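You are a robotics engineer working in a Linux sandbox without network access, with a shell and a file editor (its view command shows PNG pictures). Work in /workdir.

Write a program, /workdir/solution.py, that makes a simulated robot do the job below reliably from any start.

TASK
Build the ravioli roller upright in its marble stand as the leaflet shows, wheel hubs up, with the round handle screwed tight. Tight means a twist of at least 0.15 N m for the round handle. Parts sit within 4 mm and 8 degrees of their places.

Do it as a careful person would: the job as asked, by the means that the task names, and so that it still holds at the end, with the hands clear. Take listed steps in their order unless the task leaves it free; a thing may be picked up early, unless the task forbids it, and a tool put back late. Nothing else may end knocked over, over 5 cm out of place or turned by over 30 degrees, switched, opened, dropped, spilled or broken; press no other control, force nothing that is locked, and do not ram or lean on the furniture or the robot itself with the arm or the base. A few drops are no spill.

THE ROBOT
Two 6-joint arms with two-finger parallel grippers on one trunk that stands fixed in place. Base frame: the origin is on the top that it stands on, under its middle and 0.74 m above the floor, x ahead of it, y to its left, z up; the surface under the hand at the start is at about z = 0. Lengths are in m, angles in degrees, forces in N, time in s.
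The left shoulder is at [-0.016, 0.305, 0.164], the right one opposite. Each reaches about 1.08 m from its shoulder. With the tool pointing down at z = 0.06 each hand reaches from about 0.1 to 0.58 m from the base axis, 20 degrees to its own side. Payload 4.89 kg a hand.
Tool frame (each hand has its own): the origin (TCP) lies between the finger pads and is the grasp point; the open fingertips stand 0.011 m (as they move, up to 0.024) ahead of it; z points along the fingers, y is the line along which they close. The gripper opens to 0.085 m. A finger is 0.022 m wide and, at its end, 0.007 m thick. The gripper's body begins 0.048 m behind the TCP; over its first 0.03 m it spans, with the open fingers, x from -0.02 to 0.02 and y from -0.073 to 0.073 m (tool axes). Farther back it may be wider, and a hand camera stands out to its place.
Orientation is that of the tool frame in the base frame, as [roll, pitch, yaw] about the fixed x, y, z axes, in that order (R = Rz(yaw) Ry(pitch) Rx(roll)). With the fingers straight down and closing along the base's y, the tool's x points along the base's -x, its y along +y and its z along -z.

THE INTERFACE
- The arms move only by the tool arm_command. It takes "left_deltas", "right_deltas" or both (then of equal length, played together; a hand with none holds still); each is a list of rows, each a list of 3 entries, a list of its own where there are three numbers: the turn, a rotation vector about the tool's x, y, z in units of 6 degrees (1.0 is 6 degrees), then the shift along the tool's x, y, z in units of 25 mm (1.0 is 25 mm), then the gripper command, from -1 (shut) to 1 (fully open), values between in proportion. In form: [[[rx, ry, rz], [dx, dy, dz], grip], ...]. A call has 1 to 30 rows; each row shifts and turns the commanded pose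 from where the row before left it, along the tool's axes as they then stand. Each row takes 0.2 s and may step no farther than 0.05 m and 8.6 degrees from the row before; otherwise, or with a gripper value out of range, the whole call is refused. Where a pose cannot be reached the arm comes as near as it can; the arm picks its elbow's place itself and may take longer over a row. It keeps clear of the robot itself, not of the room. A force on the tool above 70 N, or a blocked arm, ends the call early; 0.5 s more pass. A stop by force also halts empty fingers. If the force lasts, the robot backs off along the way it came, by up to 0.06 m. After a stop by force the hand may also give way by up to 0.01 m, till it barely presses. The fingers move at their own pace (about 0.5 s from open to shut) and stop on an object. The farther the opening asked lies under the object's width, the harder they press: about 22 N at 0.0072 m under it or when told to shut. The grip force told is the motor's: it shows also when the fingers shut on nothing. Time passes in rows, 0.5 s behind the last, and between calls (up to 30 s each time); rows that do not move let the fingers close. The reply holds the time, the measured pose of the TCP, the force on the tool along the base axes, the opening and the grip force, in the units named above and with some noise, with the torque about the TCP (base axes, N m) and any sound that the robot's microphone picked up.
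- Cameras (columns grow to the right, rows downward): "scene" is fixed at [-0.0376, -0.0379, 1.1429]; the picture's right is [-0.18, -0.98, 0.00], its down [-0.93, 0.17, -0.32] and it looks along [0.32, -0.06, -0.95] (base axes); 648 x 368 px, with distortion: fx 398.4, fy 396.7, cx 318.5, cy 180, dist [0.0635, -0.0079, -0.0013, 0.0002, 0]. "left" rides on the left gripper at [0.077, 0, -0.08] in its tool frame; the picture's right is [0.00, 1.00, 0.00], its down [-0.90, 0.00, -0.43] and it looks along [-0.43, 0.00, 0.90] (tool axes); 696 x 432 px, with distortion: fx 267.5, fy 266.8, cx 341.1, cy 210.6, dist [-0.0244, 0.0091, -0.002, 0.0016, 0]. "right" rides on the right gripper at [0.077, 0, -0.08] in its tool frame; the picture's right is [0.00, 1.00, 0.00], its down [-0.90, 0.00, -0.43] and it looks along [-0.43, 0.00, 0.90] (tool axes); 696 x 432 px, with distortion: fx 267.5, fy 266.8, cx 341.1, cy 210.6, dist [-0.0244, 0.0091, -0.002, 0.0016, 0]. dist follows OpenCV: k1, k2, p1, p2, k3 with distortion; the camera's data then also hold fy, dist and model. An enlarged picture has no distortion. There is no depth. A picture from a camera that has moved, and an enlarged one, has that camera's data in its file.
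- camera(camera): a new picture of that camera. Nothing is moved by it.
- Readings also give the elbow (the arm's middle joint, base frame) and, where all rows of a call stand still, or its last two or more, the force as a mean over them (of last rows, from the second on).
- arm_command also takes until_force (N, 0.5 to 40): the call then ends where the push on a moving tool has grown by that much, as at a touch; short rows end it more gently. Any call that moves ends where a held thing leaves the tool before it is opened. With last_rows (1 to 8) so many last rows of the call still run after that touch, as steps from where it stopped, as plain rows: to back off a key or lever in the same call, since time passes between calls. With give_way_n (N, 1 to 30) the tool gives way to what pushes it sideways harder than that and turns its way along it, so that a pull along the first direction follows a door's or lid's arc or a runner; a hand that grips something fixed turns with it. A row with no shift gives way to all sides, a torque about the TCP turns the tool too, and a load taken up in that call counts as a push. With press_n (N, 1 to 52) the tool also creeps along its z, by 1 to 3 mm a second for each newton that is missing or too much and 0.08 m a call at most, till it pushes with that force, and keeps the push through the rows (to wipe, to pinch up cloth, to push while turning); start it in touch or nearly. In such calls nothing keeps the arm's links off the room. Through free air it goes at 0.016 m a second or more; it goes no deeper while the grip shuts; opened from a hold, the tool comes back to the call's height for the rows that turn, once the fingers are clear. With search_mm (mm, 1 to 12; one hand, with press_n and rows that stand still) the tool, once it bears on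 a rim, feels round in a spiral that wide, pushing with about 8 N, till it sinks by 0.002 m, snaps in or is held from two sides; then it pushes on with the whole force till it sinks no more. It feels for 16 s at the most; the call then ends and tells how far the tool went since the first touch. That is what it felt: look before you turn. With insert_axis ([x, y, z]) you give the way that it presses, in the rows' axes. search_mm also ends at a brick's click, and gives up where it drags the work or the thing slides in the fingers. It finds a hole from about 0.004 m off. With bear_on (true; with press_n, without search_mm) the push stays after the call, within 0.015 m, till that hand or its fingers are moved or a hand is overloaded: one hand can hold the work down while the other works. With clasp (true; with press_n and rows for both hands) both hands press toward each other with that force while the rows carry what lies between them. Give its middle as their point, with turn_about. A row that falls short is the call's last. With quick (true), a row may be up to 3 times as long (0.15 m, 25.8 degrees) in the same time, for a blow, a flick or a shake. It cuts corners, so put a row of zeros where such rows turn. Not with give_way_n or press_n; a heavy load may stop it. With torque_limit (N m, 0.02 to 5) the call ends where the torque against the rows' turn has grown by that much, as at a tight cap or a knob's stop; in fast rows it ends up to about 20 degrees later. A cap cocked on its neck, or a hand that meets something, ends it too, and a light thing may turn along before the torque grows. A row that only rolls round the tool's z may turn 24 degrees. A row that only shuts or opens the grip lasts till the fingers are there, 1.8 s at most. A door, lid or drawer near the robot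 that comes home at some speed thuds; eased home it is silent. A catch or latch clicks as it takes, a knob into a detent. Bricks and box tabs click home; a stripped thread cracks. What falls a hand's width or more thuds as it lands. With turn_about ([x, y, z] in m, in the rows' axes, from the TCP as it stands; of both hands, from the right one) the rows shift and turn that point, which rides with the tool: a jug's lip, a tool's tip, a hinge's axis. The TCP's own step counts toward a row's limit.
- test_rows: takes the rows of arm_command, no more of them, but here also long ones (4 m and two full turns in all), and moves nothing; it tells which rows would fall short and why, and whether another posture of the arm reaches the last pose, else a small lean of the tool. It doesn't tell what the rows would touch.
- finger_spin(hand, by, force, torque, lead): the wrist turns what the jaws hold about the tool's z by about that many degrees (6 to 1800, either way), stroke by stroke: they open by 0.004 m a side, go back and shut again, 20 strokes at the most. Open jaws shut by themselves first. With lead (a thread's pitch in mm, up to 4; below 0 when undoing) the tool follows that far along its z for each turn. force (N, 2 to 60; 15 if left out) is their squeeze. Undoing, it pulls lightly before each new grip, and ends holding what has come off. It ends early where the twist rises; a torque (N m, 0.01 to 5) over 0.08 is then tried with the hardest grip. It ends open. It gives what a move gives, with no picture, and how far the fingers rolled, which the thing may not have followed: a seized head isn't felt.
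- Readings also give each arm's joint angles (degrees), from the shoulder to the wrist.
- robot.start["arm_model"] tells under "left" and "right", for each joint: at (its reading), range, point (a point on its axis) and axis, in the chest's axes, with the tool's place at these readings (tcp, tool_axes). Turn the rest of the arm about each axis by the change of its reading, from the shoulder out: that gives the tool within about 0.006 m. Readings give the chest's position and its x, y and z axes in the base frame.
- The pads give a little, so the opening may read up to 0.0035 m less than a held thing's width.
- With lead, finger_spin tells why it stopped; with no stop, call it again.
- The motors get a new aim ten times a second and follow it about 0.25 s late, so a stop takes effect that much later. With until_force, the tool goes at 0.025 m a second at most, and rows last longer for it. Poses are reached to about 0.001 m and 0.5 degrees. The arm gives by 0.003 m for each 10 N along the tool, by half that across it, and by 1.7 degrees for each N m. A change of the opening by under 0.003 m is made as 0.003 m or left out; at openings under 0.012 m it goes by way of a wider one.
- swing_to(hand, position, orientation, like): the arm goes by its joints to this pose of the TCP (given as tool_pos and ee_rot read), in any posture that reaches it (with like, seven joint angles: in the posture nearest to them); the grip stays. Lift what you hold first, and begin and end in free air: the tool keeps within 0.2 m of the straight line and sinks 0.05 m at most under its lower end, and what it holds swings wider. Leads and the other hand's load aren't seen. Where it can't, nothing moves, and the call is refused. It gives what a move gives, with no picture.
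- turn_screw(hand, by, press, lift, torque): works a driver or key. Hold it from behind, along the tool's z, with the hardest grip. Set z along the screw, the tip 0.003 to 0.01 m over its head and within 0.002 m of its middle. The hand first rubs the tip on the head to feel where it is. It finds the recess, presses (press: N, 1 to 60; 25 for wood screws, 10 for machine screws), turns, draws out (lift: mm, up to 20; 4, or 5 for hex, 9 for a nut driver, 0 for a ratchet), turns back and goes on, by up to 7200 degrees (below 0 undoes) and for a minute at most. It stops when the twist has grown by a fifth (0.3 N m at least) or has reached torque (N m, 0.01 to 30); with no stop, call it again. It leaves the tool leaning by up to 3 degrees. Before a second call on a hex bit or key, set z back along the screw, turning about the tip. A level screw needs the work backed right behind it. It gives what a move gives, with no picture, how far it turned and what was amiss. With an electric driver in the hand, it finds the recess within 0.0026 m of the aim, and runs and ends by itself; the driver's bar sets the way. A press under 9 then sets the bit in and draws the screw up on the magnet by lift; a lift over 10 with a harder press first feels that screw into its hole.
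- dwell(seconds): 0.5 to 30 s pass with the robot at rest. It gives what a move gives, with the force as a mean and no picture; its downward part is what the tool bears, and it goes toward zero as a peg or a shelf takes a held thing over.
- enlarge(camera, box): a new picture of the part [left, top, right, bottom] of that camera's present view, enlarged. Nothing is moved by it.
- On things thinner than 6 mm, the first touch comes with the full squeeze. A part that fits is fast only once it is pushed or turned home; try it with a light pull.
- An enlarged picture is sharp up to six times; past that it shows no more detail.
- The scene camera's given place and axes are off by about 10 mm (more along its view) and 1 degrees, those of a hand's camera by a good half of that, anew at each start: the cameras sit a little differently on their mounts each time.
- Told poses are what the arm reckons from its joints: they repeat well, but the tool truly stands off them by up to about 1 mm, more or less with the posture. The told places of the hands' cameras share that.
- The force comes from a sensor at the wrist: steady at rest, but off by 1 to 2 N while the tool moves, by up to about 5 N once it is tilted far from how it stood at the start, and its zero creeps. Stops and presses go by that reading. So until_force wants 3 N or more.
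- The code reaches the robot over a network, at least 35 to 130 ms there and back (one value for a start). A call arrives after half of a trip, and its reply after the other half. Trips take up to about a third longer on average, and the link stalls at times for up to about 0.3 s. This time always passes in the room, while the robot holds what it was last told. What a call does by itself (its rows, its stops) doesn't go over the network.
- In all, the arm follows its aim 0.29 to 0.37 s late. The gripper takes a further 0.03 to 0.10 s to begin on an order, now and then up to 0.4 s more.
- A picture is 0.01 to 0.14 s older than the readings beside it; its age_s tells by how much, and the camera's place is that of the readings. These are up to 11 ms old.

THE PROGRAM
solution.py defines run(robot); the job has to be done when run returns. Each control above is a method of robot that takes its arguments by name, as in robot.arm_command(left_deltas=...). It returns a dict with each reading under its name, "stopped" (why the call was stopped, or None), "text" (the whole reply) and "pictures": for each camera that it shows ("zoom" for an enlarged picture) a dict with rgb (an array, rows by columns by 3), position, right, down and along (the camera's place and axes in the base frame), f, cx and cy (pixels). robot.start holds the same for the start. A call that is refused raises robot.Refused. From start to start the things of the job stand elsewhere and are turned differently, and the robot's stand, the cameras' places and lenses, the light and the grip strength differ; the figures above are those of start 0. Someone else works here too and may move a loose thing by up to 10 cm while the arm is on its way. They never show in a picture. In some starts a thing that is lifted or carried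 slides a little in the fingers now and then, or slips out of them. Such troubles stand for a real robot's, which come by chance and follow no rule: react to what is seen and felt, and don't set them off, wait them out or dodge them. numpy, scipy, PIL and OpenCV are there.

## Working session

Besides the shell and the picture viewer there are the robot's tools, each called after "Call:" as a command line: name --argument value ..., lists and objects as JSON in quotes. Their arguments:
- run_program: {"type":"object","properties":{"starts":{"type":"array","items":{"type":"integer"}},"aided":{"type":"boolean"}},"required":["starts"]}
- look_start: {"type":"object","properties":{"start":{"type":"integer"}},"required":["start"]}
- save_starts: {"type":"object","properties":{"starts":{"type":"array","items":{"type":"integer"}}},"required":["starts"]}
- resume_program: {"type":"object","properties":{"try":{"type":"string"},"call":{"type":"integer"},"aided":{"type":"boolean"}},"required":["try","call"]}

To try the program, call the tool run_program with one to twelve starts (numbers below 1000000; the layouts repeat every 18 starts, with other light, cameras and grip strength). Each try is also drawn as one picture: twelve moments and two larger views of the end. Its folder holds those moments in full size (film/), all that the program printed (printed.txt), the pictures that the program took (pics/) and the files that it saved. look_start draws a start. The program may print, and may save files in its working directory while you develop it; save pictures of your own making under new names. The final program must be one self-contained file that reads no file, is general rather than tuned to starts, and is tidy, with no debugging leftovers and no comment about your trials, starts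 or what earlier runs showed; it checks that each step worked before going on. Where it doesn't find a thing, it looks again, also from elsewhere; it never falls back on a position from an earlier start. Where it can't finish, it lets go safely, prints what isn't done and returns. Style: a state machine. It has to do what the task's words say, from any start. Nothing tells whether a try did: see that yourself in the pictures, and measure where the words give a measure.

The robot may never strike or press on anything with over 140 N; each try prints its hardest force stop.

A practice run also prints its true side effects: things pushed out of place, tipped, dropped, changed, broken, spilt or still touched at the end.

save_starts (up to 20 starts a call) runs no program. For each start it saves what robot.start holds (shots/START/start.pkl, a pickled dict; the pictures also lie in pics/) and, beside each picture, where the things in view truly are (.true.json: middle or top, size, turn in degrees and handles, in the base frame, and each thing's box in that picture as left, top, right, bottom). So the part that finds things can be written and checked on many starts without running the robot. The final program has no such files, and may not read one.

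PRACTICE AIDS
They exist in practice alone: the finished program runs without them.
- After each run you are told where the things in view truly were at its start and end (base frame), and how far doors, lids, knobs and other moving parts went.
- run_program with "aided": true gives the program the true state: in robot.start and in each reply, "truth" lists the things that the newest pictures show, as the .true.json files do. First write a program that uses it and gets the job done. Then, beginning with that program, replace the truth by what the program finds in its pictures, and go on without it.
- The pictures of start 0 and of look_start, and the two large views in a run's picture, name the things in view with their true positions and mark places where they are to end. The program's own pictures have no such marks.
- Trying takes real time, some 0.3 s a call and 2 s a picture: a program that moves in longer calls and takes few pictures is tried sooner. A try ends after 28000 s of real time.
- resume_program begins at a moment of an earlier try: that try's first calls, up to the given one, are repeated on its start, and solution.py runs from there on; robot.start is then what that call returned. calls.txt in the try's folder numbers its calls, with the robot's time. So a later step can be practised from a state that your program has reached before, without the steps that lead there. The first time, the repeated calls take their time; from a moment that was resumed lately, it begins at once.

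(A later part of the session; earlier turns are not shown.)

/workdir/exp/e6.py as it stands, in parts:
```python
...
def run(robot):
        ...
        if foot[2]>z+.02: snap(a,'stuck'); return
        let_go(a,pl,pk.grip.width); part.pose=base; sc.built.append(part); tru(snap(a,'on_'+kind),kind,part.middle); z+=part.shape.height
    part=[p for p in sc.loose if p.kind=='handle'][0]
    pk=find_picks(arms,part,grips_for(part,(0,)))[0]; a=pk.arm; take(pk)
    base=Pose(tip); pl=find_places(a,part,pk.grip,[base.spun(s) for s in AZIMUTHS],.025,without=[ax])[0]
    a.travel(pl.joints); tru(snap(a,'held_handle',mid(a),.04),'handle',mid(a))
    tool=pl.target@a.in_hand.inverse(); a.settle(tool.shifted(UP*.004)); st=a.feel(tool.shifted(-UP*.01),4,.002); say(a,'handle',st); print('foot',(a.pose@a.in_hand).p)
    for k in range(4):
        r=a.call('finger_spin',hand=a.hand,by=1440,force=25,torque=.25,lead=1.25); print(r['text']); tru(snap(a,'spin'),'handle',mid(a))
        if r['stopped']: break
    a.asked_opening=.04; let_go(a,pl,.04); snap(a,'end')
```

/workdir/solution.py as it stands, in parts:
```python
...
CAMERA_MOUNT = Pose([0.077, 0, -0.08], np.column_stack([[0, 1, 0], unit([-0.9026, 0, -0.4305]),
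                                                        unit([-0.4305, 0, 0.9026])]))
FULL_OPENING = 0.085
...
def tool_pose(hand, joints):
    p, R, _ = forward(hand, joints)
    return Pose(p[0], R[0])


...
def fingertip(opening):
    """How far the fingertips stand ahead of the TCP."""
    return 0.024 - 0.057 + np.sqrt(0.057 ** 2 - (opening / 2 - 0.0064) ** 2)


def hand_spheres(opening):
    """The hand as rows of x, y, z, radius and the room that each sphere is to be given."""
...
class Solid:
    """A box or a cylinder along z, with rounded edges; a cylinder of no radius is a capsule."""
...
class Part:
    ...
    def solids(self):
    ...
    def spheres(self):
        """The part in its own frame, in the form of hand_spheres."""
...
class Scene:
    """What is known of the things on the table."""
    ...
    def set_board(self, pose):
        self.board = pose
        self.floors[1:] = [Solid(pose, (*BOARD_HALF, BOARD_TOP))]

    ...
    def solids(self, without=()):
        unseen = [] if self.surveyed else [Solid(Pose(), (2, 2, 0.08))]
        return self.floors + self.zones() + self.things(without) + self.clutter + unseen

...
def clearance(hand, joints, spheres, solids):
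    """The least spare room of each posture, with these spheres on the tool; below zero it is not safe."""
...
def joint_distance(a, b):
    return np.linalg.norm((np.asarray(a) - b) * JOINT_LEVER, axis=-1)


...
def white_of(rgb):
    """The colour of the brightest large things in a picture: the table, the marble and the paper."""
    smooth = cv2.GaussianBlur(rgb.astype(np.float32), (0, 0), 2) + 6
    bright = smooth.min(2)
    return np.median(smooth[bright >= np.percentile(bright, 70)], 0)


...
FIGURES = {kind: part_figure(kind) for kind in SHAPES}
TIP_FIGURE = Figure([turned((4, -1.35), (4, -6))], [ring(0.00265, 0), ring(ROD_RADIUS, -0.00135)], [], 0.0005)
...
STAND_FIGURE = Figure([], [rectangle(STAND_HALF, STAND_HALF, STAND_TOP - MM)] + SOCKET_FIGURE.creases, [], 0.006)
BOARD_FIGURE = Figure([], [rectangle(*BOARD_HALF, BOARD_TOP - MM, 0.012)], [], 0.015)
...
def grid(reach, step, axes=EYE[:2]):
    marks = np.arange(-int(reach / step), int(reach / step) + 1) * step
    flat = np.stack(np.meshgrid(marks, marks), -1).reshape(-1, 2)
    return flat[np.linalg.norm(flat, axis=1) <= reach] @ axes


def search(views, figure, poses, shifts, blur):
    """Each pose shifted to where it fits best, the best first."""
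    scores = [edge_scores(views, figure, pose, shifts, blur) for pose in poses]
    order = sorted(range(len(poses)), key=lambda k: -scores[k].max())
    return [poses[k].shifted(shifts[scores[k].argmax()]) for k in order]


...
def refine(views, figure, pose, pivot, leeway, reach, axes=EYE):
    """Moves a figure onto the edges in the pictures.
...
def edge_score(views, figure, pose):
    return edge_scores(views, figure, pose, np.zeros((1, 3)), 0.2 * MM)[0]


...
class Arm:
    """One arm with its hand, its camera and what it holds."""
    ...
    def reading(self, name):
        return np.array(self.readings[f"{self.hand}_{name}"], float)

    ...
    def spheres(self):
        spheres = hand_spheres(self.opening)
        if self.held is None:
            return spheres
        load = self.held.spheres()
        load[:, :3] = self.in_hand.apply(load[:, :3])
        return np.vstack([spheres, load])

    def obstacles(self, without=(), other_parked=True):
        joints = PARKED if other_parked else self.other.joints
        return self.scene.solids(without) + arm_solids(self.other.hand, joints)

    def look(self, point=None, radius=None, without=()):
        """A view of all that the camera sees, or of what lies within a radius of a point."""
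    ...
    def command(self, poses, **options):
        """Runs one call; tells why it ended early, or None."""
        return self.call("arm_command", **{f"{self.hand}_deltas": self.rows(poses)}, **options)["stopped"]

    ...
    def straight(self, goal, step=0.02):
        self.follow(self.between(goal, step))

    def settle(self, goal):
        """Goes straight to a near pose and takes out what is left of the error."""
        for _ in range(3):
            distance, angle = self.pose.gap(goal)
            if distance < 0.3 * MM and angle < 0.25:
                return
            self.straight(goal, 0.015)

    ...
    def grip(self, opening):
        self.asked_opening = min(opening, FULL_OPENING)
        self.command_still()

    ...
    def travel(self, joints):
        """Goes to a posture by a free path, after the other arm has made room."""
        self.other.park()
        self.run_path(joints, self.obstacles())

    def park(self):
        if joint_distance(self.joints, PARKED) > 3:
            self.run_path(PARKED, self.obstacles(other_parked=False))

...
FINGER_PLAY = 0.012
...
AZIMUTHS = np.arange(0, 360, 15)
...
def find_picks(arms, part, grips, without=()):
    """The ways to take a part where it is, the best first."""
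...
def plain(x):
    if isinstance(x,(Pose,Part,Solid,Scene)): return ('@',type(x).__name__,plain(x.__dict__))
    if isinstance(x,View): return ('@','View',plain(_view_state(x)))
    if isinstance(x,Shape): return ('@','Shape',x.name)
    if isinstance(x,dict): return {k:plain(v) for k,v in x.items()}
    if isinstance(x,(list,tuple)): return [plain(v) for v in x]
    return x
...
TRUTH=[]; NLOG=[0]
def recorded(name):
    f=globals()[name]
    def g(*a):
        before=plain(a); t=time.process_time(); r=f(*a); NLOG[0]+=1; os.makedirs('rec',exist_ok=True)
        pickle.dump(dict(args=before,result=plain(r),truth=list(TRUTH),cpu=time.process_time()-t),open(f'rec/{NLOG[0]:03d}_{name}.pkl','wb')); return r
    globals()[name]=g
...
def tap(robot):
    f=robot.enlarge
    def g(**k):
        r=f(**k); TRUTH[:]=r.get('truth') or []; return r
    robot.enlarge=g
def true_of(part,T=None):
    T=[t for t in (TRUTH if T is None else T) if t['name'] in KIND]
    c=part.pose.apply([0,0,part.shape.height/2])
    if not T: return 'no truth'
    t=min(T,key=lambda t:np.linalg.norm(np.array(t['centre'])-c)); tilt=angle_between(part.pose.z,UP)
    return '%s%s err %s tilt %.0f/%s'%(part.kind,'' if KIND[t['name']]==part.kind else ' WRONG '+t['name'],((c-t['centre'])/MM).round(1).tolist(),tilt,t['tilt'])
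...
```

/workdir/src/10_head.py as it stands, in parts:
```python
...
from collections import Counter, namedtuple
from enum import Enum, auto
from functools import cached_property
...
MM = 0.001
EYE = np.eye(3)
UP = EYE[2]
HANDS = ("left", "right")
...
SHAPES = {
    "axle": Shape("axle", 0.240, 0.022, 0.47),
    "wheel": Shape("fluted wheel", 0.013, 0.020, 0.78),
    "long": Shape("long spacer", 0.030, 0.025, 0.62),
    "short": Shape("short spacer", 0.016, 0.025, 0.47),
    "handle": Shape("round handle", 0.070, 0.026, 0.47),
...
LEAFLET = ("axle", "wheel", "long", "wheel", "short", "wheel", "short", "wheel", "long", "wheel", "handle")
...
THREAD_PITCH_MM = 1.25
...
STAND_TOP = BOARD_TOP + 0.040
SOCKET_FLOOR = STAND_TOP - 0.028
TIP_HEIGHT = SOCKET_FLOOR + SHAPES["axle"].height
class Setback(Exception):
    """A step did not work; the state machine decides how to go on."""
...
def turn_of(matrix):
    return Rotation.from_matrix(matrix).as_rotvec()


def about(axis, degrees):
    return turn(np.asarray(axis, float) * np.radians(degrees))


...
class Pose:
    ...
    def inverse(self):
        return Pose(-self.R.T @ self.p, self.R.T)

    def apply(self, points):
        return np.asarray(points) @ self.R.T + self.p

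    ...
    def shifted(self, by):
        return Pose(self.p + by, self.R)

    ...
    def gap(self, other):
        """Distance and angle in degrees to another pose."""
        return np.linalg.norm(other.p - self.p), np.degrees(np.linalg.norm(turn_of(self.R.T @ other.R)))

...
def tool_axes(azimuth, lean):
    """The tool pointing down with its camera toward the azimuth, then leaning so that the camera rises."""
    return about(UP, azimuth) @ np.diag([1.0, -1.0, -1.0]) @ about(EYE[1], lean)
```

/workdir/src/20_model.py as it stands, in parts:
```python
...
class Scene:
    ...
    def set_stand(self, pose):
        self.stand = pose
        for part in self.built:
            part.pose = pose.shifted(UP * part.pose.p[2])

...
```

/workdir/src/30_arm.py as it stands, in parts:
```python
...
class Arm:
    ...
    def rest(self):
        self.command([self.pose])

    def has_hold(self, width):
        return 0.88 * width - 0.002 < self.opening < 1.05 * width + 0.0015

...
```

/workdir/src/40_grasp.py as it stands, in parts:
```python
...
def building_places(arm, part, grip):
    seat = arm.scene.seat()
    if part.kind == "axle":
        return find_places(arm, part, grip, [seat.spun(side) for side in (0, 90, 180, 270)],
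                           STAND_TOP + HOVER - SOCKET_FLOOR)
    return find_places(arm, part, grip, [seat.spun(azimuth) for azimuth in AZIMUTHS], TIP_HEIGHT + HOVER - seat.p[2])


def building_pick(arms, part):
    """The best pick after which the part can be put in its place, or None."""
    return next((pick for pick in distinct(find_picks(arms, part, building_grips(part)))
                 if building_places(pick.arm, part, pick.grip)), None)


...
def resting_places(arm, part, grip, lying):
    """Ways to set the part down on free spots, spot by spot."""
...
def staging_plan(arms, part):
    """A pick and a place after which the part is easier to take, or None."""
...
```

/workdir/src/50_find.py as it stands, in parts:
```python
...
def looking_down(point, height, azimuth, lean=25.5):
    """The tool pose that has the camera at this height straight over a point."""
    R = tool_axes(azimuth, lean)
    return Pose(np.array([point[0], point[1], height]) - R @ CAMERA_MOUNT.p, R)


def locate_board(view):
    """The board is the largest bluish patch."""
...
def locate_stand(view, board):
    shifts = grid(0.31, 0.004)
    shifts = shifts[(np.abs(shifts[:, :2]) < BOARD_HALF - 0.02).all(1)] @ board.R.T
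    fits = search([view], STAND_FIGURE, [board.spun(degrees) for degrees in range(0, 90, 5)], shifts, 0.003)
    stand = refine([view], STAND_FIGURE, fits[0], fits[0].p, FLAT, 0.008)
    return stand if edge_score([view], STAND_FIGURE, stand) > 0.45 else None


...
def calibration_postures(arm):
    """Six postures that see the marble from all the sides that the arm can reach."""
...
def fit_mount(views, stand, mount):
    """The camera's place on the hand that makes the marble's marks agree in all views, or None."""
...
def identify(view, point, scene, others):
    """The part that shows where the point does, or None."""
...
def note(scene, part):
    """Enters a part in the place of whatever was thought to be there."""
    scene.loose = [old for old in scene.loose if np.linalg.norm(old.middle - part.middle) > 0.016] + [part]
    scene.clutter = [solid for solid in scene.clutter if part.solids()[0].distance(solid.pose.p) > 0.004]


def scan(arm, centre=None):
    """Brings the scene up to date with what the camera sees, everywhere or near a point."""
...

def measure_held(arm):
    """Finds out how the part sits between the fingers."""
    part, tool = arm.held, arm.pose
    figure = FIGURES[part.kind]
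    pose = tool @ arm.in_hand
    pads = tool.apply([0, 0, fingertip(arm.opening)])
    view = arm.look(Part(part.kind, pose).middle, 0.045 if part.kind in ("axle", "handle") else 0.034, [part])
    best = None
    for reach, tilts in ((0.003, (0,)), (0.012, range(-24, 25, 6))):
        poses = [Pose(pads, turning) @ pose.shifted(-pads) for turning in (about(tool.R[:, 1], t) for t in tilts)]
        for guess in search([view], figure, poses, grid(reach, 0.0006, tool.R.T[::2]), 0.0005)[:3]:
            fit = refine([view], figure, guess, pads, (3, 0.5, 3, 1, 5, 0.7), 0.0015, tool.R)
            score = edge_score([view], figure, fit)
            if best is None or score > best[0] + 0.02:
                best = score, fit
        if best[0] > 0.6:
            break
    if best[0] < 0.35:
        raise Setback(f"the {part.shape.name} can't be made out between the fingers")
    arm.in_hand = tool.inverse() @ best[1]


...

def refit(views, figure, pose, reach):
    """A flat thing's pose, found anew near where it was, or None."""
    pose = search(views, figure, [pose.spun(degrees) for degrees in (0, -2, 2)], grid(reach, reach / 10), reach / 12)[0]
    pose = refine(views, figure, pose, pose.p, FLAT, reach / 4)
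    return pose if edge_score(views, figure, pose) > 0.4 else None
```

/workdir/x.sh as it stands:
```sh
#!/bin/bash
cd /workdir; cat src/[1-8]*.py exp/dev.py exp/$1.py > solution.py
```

```bash
cd /workdir && python3 - <<'EOF'
import re
s=open('src/50_find.py').read()
a=s.index('def measure_held(arm):'); b=s.index('def refit(')
new='''def fit_held(view, part, opening):
    """The pose of a held part, found near where it should be, or None."""
    tool, figure = view.tool, FIGURES[part.kind]
    pads = tool.apply([0, 0, fingertip(opening)])
    best, best_score = None, 0.33
    for reach, tilts in ((0.003, (0,)), (0.012, range(-24, 25, 6))):
        poses = [Pose(pads, about(tool.R[:, 1], tilt)) @ part.pose.shifted(-pads) for tilt in tilts]
        for guess in search([view], figure, poses, grid(reach, 0.0006, tool.R.T[::2]), 0.0005)[:3]:
            fit = refine([view], figure, guess, pads, (3, 0.5, 3, 1, 5, 0.7), 0.0015, tool.R)
            score = edge_score([view], figure, fit)
            if score > best_score + 0.02:
                best, best_score = fit, score
        if best_score > 0.6:
            break
    return best


def measure_held(arm):
    """Finds out how the part sits between the fingers."""
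    arm.rest()
    part = Part(arm.held.kind, arm.pose @ arm.in_hand)
    view = arm.look(part.middle, 0.045 if part.kind in ("axle", "handle") else 0.034, [arm.held])
    pose = fit_held(view, part, arm.opening)
    if pose is None:
        raise Setback(f"the {part.shape.name} can't be made out between the fingers")
    arm.in_hand = arm.pose.inverse() @ pose


def locate_tip(view, guess):
    """Where the tip of the rod is, or None."""
    tip = search([view], TIP_FIGURE, [Pose(guess)], grid(0.01, 0.0002), 0.00015)[0]
    tip = refine([view], TIP_FIGURE, tip, tip.p, (2, 2, 0.01, 0.01, 0.01, 0.01), 0.0006)
    return tip.p if edge_score([view], TIP_FIGURE, tip) > 0.35 else None


def locate_on_rod(view, part):
    """The pose of a part that should be on the roller, found at about its height, or None."""
    figure = FIGURES[part.kind]
    shifts = np.vstack([grid(0.003, 0.001) + UP * rise for rise in np.arange(-0.003, 0.012, 0.001)])
    pose = search([view], figure, [part.pose], shifts, 0.0005)[0]
    pose = refine([view], figure, pose, pose.p, (1, 1, 3, 0.5, 0.5, 0.01), 0.0015)
    return pose if edge_score([view], figure, pose) > 0.4 else None


'''
open('src/50_find.py','w').write(s[:a]+new+s[b:])
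EOF
cat > src/80_job.py <<'EOF'
# ---------------------------------------------------------------- the job

class State(Enum):
    RAISE_HANDS = auto()
    FIND_STAND = auto()
    CALIBRATE = auto()
    SURVEY = auto()
    CHOOSE = auto()
    APPROACH = auto()
    GRASP = auto()
    SET_DOWN = auto()
    PLANT_AXLE = auto()
    THREAD = auto()
    TIGHTEN = auto()
    CHECK_SEAT = auto()
    RECOVER = auto()
    FINISH = auto()
    END = auto()


# Where the cameras look down from: hand, x, y, height, azimuth.
STATIONS = [("left", 0.42, 0.12, 0.5, 180), ("right", 0.42, -0.16, 0.5, 180), ("right", 0.22, 0.1, 0.5, 180),
            ("left", 0.22, -0.1, 0.5, 180), ("left", 0.3, 0.25, 0.42, 120), ("right", 0.3, -0.25, 0.42, 240),
            ("right", 0.46, -0.45, 0.5, 180), ("left", 0.46, 0.45, 0.5, 180), ("left", 0.1, 0.15, 0.4, 215),
            ("right", 0.1, -0.15, 0.4, 145)]
SIDESTEPS = [np.zeros(3)] * 2 + [about(UP, azimuth) @ [0.0015, 0, 0] for azimuth in range(0, 720, 144)]
SEAT_PLAY = 0.0025
MOST_SETBACKS = 14          # for one part
MOST_STATES = 90            # for one part
TIGHTENING_TORQUE = 0.25


class Job:
    """Each state is the method of its name. It returns the next state, or raises Setback."""

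    def __init__(self, robot):
        self.scene = Scene()
        readings = dict(robot.start)
        self.arms = [Arm(robot, hand, self.scene, readings) for hand in HANDS]
        self.arms[0].other, self.arms[1].other = self.arms[::-1]
        self.errors = (Setback, robot.Refused)
        self.arm = self.arms[0]     # the one at work
        self.pick = None            # how the present part is taken
        self.spot = None            # where it is to be set down, if not on the roller
        self.place = None           # where the hand is putting it, as long as the hand is not clear of there
        self.tight = False
        self.setbacks = self.states = self.misses = 0

    def run(self):
        state = State.RAISE_HANDS
        while state is not State.END:
            self.states += 1
            if self.setbacks > MOST_SETBACKS or self.states > MOST_STATES:
                state = State.FINISH
            try:
                state = getattr(self, state.name.lower())()
            except self.errors as setback:
                print(f"{state.name}: {setback}")
                self.setbacks += 1
                if state in (State.APPROACH, State.GRASP):
                    self.arm.failed_grasps.append(self.pick.tool)
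                state = State.RECOVER

    @property
    def due(self):
        """The kind of part that comes next."""
        return LEAFLET[len(self.scene.built)]

    def missing(self):
        return Counter(LEAFLET[len(self.scene.built):]) - Counter(part.kind for part in self.scene.loose)

    def next_state(self):
        if len(self.scene.built) == len(LEAFLET):
            return State.FINISH
        if self.scene.stand is None:
            return State.FIND_STAND
        if not all(arm.calibrated for arm in self.arms):
            return State.CALIBRATE
        if self.arm.held is None:
            return State.SURVEY if self.missing() else State.CHOOSE
        if self.spot:
            return State.SET_DOWN
        return State.PLANT_AXLE if self.due == "axle" else State.THREAD

    # ------------------------------------------------------------ looking round

    def stations(self):
        """Brings a camera to one station after the other, beginning elsewhere after each setback."""
        start = self.setbacks % 4
        for hand, x, y, height, azimuth in STATIONS[start:] + STATIONS[:start]:
            arm = self.arms[HANDS.index(hand)]
            joints = inverse(hand, [looking_down((x, y), height, azimuth)])[0]
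            if not arm.held and clearance(hand, joints, hand_spheres(FULL_OPENING), arm.obstacles())[0] > 0.005:
                arm.travel(joints)
                arm.grip(FULL_OPENING)
                view = arm.look(without=[self.scene.stand, *self.scene.built])
                arm.white = view.white = white_of(view.rgb)
                yield arm, view

    def raise_hands(self):
        for arm in self.arms:
            raised = Pose([*arm.pose.p[:2], max(arm.pose.p[2], 0.40)], arm.pose.R)
            arm.straight(raised, 0.04)
            arm.straight(raised.shifted(-EYE[0] * max(raised.p[0] - 0.48, 0)), 0.04)
        return State.FIND_STAND

    def find_stand(self):
        for _, view in self.stations():
            board = locate_board(view)
            stand = board and locate_stand(view, board)
            if stand:
                self.scene.set_board(board)
                self.scene.set_stand(stand)
                return self.next_state()
        raise Setback("the stand is not to be seen")

    def calibrate(self):
        scene = self.scene
        arm = next(arm for arm in self.arms if not arm.calibrated)
        views = []
        for joints in calibration_postures(arm):
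            arm.travel(joints)
            arm.rest()
            views.append(arm.look(scene.stand.p + UP * STAND_TOP, 0.085, [scene.stand]))
        mount = fit_mount(views, scene.stand, arm.mount)
        for view in views:
            view.camera = view.tool @ (mount or arm.mount)
        stand = mount and refit(views, STAND_FIGURE, scene.stand, 0.02)
        if not stand:
            self.setbacks += 1
            return State.FIND_STAND
        arm.mount, arm.calibrated = mount, True
        scene.set_stand(stand)
        return self.next_state()

    def survey(self):
        scene = self.scene
        for count, (arm, view) in enumerate(self.stations(), 1):
            if not scene.surveyed:
                scene.set_board(refit([view], BOARD_FIGURE, scene.board, 0.025) or scene.board)
            if edge_score([view], STAND_FIGURE, scene.stand) < 0.3:
                scene.set_stand(locate_stand(view, scene.board) or scene.stand)
            scan(arm)
            if not self.missing() and (scene.surveyed or count >= 2):
                break
        scene.surveyed = True
        if all(part.kind != self.due for part in scene.loose):
            raise Setback(f"no {SHAPES[self.due].name} is to be seen")
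        return State.CHOOSE

    # ------------------------------------------------------------ taking a part

    def choose(self):
        """Plans to build a part in, else to stage it, else to clear a neighbour out of its way."""
        parts = [part for part in self.scene.loose if part.kind == self.due]
        if not parts:
            return State.SURVEY
        picks = [pick for pick in (building_pick(self.arms, part) for part in parts) if pick]
        if picks:
            self.pick, self.spot = min(picks, key=lambda pick: pick.cost), None
            return State.APPROACH
        gaps = {other: min(np.linalg.norm(other.middle - part.middle) for part in parts) for other in self.scene.loose}
        for part in sorted((other for other in gaps if gaps[other] < 0.12), key=gaps.get):
            plan = staging_plan(self.arms, part)
            if plan:
                self.pick, self.spot = plan
                return State.APPROACH
        for part in parts:
            self.scene.loose.remove(part)
        raise Setback(f"the {parts[0].shape.name} can't be taken where it is")

    def approach(self):
        """Goes near the part and looks at it and at its neighbours once more."""
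        scene, pick = self.scene, self.pick
        arm = self.arm = pick.arm
        arm.grip(pick.grip.width + FINGER_PLAY)
        arm.travel(pick.joints)
        arm.rest()
        scene.loose.remove(pick.part)
        middle = pick.part.middle
        part = identify(arm.look(middle, 0.05), middle, scene, scene.loose + scene.built)
        if part:
            note(scene, part)
        scan(arm, middle)
        if part not in scene.loose or part.kind != pick.part.kind:
            raise Setback(f"the {pick.part.shape.name} is not where it was")
        picks = [new for new in find_picks([arm], part, [pick.grip]) if new.way_in @ pick.way_in > 0.97
                 and np.less(new.tool.gap(pick.tool), (0.012, 12)).all()]
        if not picks:
            return State.CHOOSE
        self.pick = picks[0]
        return State.GRASP

    def grasp(self):
        arm, pick = self.arm, self.pick
        above = pick.tool.shifted(pick.way_in * APPROACH)
        arm.straight(above)
        arm.settle(pick.tool.shifted(pick.way_in * 0.03))
        arm.feel(pick.tool)
        if arm.pose.gap(pick.tool)[0] < 0.002:
            arm.settle(pick.tool)
            arm.grip(0)
        if not arm.has_hold(pick.grip.width):
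            arm.grip(pick.grip.width + FINGER_PLAY)
            arm.straight(above)
            raise Setback(f"the fingers did not close on the {pick.part.shape.name}")
        arm.held, arm.in_hand = pick.part, pick.grip.in_hand
        self.scene.loose.remove(pick.part)
        arm.straight(above, 0.012)
        self.check_hold()
        return self.next_state()

    def check_hold(self):
        if not self.arm.has_hold(self.pick.grip.width):
            raise Setback(f"the {self.pick.part.shape.name} slipped out of the fingers")

    # ------------------------------------------------------------ putting it somewhere

    def held_grip(self):
        return self.pick.grip._replace(in_hand=self.arm.in_hand)

    def any_spot(self):
        arm = self.arm
        lying = arm.held.kind == "axle" or abs(self.pick.grip.lean) > 62
        return next(resting_places(arm, arm.held, self.held_grip(), lying), None)

    def let_go(self):
        arm = self.arm
        arm.grip(self.pick.grip.width + FINGER_PLAY)
        arm.held = None
        arm.straight(arm.pose.shifted(self.place.way_out), 0.015)
        self.place = None

    def count_built(self):
        self.scene.built.append(Part(self.due, self.scene.seat()))
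        self.setbacks = self.states = self.misses = 0
        for arm in self.arms:
            arm.failed_grasps.clear()

    def set_down(self):
        arm, part = self.arm, self.arm.held
        arm.travel(self.spot.joints)
        measure_held(arm)
        self.place = self.spot
        tool = self.spot.target @ arm.in_hand.inverse()
        arm.settle(tool.shifted(UP * 0.02))
        arm.feel(tool.shifted(-UP * 0.004), 4, 0.003)
        self.check_hold()
        if arm.pose.p[2] > tool.p[2] + 0.005:
            self.scene.clutter.append(Solid(Pose(self.spot.target.p), (0.02, 0.015)))
            self.spot = self.any_spot() or self.spot
            raise Setback(f"something lies where the {part.shape.name} was to be set down")
        self.scene.loose.append(Part(part.kind, self.spot.target))
        self.let_go()
        return State.CHOOSE

    def hover(self, sight):
        """Brings the held part over its place and measures it. sight: the camera's ray to the place."""
        arm, part = self.arm, self.arm.held
        places = building_places(arm, part, self.held_grip())
        if not places:
            self.spot = self.any_spot()
            raise Setback(f"the {part.shape.name} can't be put in its place as it is held")
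        place = places[self.misses // 2 * 3 % len(places)]
        above = tool_pose(arm.hand, place.joints)
        eye, ray = (above @ arm.mount).p, above.R @ about(EYE[1], -sight) @ UP
        goal = place.target.p * [1, 1, 0] + UP * (STAND_TOP if part.kind == "axle" else TIP_HEIGHT)
        aside = inverse(arm.hand, [above.shifted(goal - eye - ray * (goal - eye)[2] / ray[2])])[0]
        arm.travel(aside if clearance(arm.hand, aside, arm.spheres(), arm.obstacles())[0] > 0.002 else place.joints)
        measure_held(arm)
        return place

    def feel_in(self, mouth, depth):
        """Lowers the held part's foot through a mouth till it is so deep in it; a little aside after misses."""
        arm = self.arm
        tool = mouth.shifted(SIDESTEPS[self.misses % len(SIDESTEPS)]) @ arm.in_hand.inverse()
        arm.straight(tool.shifted(UP * HOVER))
        arm.settle(tool.shifted(UP * 0.005))
        arm.feel(tool.shifted(-UP * (depth + 0.005)), 5, 0.003)
        self.check_hold()
        if arm.pose.p[2] > tool.p[2] - depth:
            self.misses += 1
            raise Setback(f"the {arm.held.shape.name} did not go in")
        return tool

    def slide_down(self, tool):
        """Carries a part that has gone in down till it bears on its seat, easing it past what it catches on."""
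        arm, seat = self.arm, self.scene.seat().p[2]
        for attempt in range(8):
            seated = tool.shifted(UP * (seat - (tool @ arm.in_hand).p[2]))
            touched = arm.feel(seated.shifted(-UP * 0.005), 6, 0.007)
            self.check_hold()
            left = arm.pose.p[2] - seated.p[2]
            if touched and abs(left) < SEAT_PLAY:
                return
            if not touched or left < 0.012 or attempt >= 3:
                measure_held(arm)
                left = (arm.pose @ arm.in_hand).p[2] - seat
                seated = tool.shifted(UP * (arm.pose.p[2] - left - tool.p[2]))
                if abs(left) < SEAT_PLAY:
                    return
            if left > 0:
                arm.command([seated.shifted(about(UP, 60 * k) @ [MM * (k < 7), 0, left - 0.0004 * k])
                             for k in range(1, 8)])
        self.misses += 1
        raise Setback(f"the {arm.held.shape.name} does not come to its seat")

    def plant_axle(self):
        arm, scene = self.arm, self.scene
        place = self.hover(52)
        top = scene.stand.p + UP * STAND_TOP
        stand = refit([arm.look(top, radius, [scene.stand]) for radius in (0.1, 0.025)], STAND_FIGURE, scene.stand, 0.01)
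        if not stand:
            self.misses += 1
            return State.FIND_STAND
        target = stand @ scene.stand.inverse() @ place.target
        scene.set_stand(stand)
        self.place = place
        self.slide_down(self.feel_in(target.shifted(UP * (STAND_TOP - SOCKET_FLOOR)), 0.005))
        self.count_built()
        self.let_go()
        return self.next_state()

    def thread(self):
        arm, scene = self.arm, self.scene
        is_handle = self.due == "handle"
        place = self.hover(10 if is_handle else 56)
        guess = scene.stand.p + UP * TIP_HEIGHT
        tip = locate_tip(arm.look(guess, 0.016, scene.built), guess)
        if tip is None:
            self.misses += 1
            return State.FIND_STAND
        self.place = place
        tool = self.feel_in(Pose(tip, place.target.R), 0.003 if is_handle else 0.004)
        if is_handle:
            return State.TIGHTEN
        self.slide_down(tool)
        self.count_built()
        self.let_go()
        return self.next_state()

    def tighten(self):
        arm = self.arm
        for _ in range(3):
            reply = arm.call("finger_spin", hand=arm.hand, by=1440, force=25, torque=TIGHTENING_TORQUE,
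                             lead=THREAD_PITCH_MM)
            self.tight = "torque" in (reply["stopped"] or "")
            if self.tight:
                break
        self.let_go()
        return State.CHECK_SEAT

    def check_seat(self):
        """Looks from the side whether the part that is due sits in its place."""
        scene, arm = self.scene, self.arm
        part = Part(self.due, scene.seat())
        for joints in side_postures(arm, part)[:3]:
            arm.travel(joints)
            arm.grip(FULL_OPENING)
            pose = locate_on_rod(arm.look(part.middle, 0.045, scene.built[:1]), part)
            if pose and abs(pose.p[2] - part.pose.p[2]) < SEAT_PLAY and (self.tight or part.kind != "handle"):
                self.count_built()
                break
        return self.next_state()

    def recover(self):
        """Gets the hand clear of where it was putting a part, and finds out whether it still has the part."""
        arm = self.arm
        arm.rest()
        if arm.held and arm.has_hold(self.pick.grip.width):
            if self.place:
                height = tool_pose(arm.hand, self.place.joints).p[2]
                arm.straight(arm.pose.shifted(UP * max(height - arm.pose.p[2], 0)), 0.008)
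                self.place = None
        elif self.place:
            on_roller = self.place is not self.spot
            self.let_go()
            if on_roller:
                return State.CHECK_SEAT
        else:
            arm.held = None
        return self.next_state()

    def finish(self):
        """Puts down what is held, takes the hands out of the way and tells what is not done."""
        arm = self.arm
        with suppress(*self.errors):
            self.recover()
            self.spot = arm.held and self.any_spot()
            if self.spot:
                self.set_down()
        for arm in self.arms:
            with suppress(*self.errors):
                arm.park()
        left = [SHAPES[kind].name for kind in LEAFLET[len(self.scene.built):]]
        print(f"Not done: still to be fitted are {', '.join(left)}." if left else "The roller is built and tight.")
        return State.END


def run(robot):
    Job(robot).run()
EOF
python3 - <<'EOF'
s=open('/workdir/src/10_head.py').read()
s=s.replace("from enum import","from contextlib import suppress\nfrom enum import")
open('/workdir/src/10_head.py','w').write(s)
s=open('/workdir/src/50_find.py').read()
s=s.replace('''def locate_on_rod(''','''def side_postures(arm, part):
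    """Postures from which the camera sees a part on the roller from the side, from well apart, the nearest first."""
    poses = []
    for azimuth in AZIMUTHS[::3]:
        R = tool_axes(azimuth, 70)
        poses.append(Pose(part.middle - R @ CAMERA_MOUNT.apply([0, 0, 0.2]), R))
    joints = inverse(arm.hand, poses)
    joints = joints[clearance(arm.hand, joints, hand_spheres(FULL_OPENING), arm.obstacles() + part.solids()) > 0.01]
    return sorted(joints, key=lambda q: joint_distance(q, arm.joints))


def locate_on_rod(''')
open('/workdir/src/50_find.py','w').write(s)
EOF
cat > exp/e10.py <<'EOF'

# ======== logged run
LOGF=[None]
def log(*a):
    if LOGF[0] is None: LOGF[0]=open('log.txt','w')
    print(*a,file=LOGF[0],flush=True)
_print=print
def fmt(v,k=1): return np.round(np.asarray(v,float)/MM,k).tolist()
def run(robot):
    for n in ('identify','fit_held','locate_tip','locate_on_rod','refit'): recorded(n)
    tap(robot)
    job=Job(robot); rd=job.arm.readings
    def wrap(name):
        f=getattr(job,name)
        def g():
            t=time.process_time()
            log('== %s t=%.0f rec=%d built=%d'%(name,rd['time_s'],NLOG[0],len(job.scene.built)))
            try: r=f()
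            except Exception as e:
                log('   !!',type(e).__name__,e); raise
            finally:
                if time.process_time()-t>8: log('   cpu %.0f'%(time.process_time()-t))
            if name=='survey':
                for p in job.scene.loose: log('   ',fmt(p.middle,0),true_of(p) if TRUTH else p.kind)
                log('    clutter',[fmt(c.pose.p,0) for c in job.scene.clutter])
            if name in('choose','approach') and r in (State.APPROACH,State.GRASP):
                p=job.pick; log('   ',p.arm.hand,true_of(p.part) if TRUTH and name=='approach' else p.part.kind,fmt(p.part.middle,0),'lean',p.grip.lean,'cost %.1f'%p.cost,'spot',job.spot and fmt(job.spot.target.p,0))
            if name=='choose': pickle.dump(plain(job.scene),open('rec/%03d_scene.pk'%NLOG[0],'wb'))
            return r
        setattr(job,name,g)
    for s in State:
        if s is not State.END: wrap(s.name.lower())
    feel=Arm.feel
    def feel2(self,goal,*a):
        r=feel(self,goal,*a); log('    feel z %.1f left %s F %s open %.1f %s'%(self.pose.p[2]/MM,fmt(self.pose.p-goal.p),self.reading('wrist_force').round(0).tolist(),self.opening/MM,(r or '')[:30])); return r
    Arm.feel=feel2
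    mh=globals()['measure_held']
    def mh2(arm):
        old=arm.in_hand; mh(arm); d=arm.in_hand.apply([0,0,arm.held.shape.height/2])-old.apply([0,0,arm.held.shape.height/2])
        log('    held moved',fmt(d),'turn',np.degrees(turn_of(arm.in_hand.R@old.R.T)).round(1).tolist(),true_of(Part(arm.held.kind,arm.pose@arm.in_hand)) if TRUTH else '')
    globals()['measure_held']=mh2
    call=Arm.call
    def call2(self,control,**k):
        r=call(self,control,**k)
        if control=='finger_spin': log('    spin',r.get('fingers rolled'),r['stopped'],'z %.1f'%(self.pose.p[2]/MM))
        return r
    Arm.call=call2
    for n in ('locate_tip','locate_on_rod'):
        def w(f,n=n):
            def g(v,x):
                r=f(v,x)
                log('   ',n,None if r is None else fmt(r-x) if n=='locate_tip' else fmt(r.p-x.pose.p)); return r
            return g
        globals()[n]=w(globals()[n])
    job.run()
    log('end t=%.0f'%rd['time_s'])
EOF
./x.sh e10 && python3 -c "import solution" && python3 -m pyflakes solution.py 2>/dev/null | head
```

```text
(no output)
```

Call:
run_program --starts '[4]' --aided true

```text
start 4: the program ran to its end; ended at 886 s after 527 calls; force stops 0; side effects: none; picture: runs/016_start4/film.png
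truly, at the start (base frame, m): marble stand middle [0.327, 0.023, 0.032], turned 70.0 degrees; axle middle [0.45, -0.07, 0.023], turned 87.0 degrees; fluted wheel middle [0.122, 0.08, 0.007], turned -74.0 degrees; long spacer middle [0.189, 0.039, 0.015], turned -72.0 degrees; fluted wheel middle [0.235, 0.296, 0.019], turned 176.0 degrees; short spacer middle [0.183, -0.049, 0.008], turned 137.0 degrees; fluted wheel middle [0.37, 0.218, 0.019], turned 164.0 degrees; short spacer middle [0.321, 0.146, 0.02], turned -175.0 degrees; fluted wheel middle [0.388, 0.303, 0.019], turned 167.0 degrees; long spacer middle [0.298, -0.13, 0.027], turned 149.0 degrees; fluted wheel middle [0.456, 0.201, 0.019], turned 117.0 degrees; round handle middle [0.356, -0.189, 0.025], turned 60.0 degrees; ravioli roller leaflet middle [0.63, 0.3, 0.133], turned -90.0 degrees; green t-shirt middle [0.633, -0.091, 0.032], its own corners (two of the hem, then the upper outer ends) [[0.554, -0.095, 0.001], [0.626, -0.087, 0.001], [0.682, -0.189, 0.001], [0.578, -0.014, 0.001]], the middle of its top edge [0.717, -0.113, 0.005], 21% lying open; red tea towel middle [0.46, -0.473, 0.02], its own corners [[0.569, -0.397, 0.001], [0.516, -0.496, 0.001], [0.513, -0.508, 0.013], [0.373, -0.435, 0.006]], 22% lying open
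truly, at the end (base frame, m): marble stand middle [0.33, 0.024, 0.032], turned 68.0 degrees; axle middle [0.33, 0.024, 0.144], turned -112.0 degrees; fluted wheel middle [0.33, 0.025, 0.203], turned -64.0 degrees; long spacer middle [0.33, 0.025, 0.225], turned -60.0 degrees; fluted wheel middle [0.33, 0.025, 0.102], turned -120.0 degrees; short spacer middle [0.33, 0.025, 0.189], turned 157.0 degrees; fluted wheel middle [0.33, 0.025, 0.174], turned 131.0 degrees; short spacer middle [0.33, 0.025, 0.16], turned -173.0 degrees; fluted wheel middle [0.33, 0.025, 0.145], turned 156.0 degrees; long spacer middle [0.33, 0.025, 0.124], turned 177.0 degrees; fluted wheel middle [0.33, 0.025, 0.246], turned 160.0 degrees; round handle middle [0.33, 0.024, 0.29], turned 10.0 degrees
GRASP: the left arm did not get where it was sent (stopped in row 5 (left hand): the held thing left the tool; the commanded pose is now the measured one)
THREAD: the left arm did not get where it was sent (stopped in row 8 (left hand): the held thing left the tool; the commanded pose is now the measured one)
GRASP: the left arm did not get where it was sent (stopped in row 5 (left hand): the held thing left the tool; the commanded pose is now the measured one)
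GRASP: the left arm did not get where it was sent (stopped in row 6 (left hand): the held thing left the tool; the commanded pose is now the measured one)
The roller is built and tight.
```

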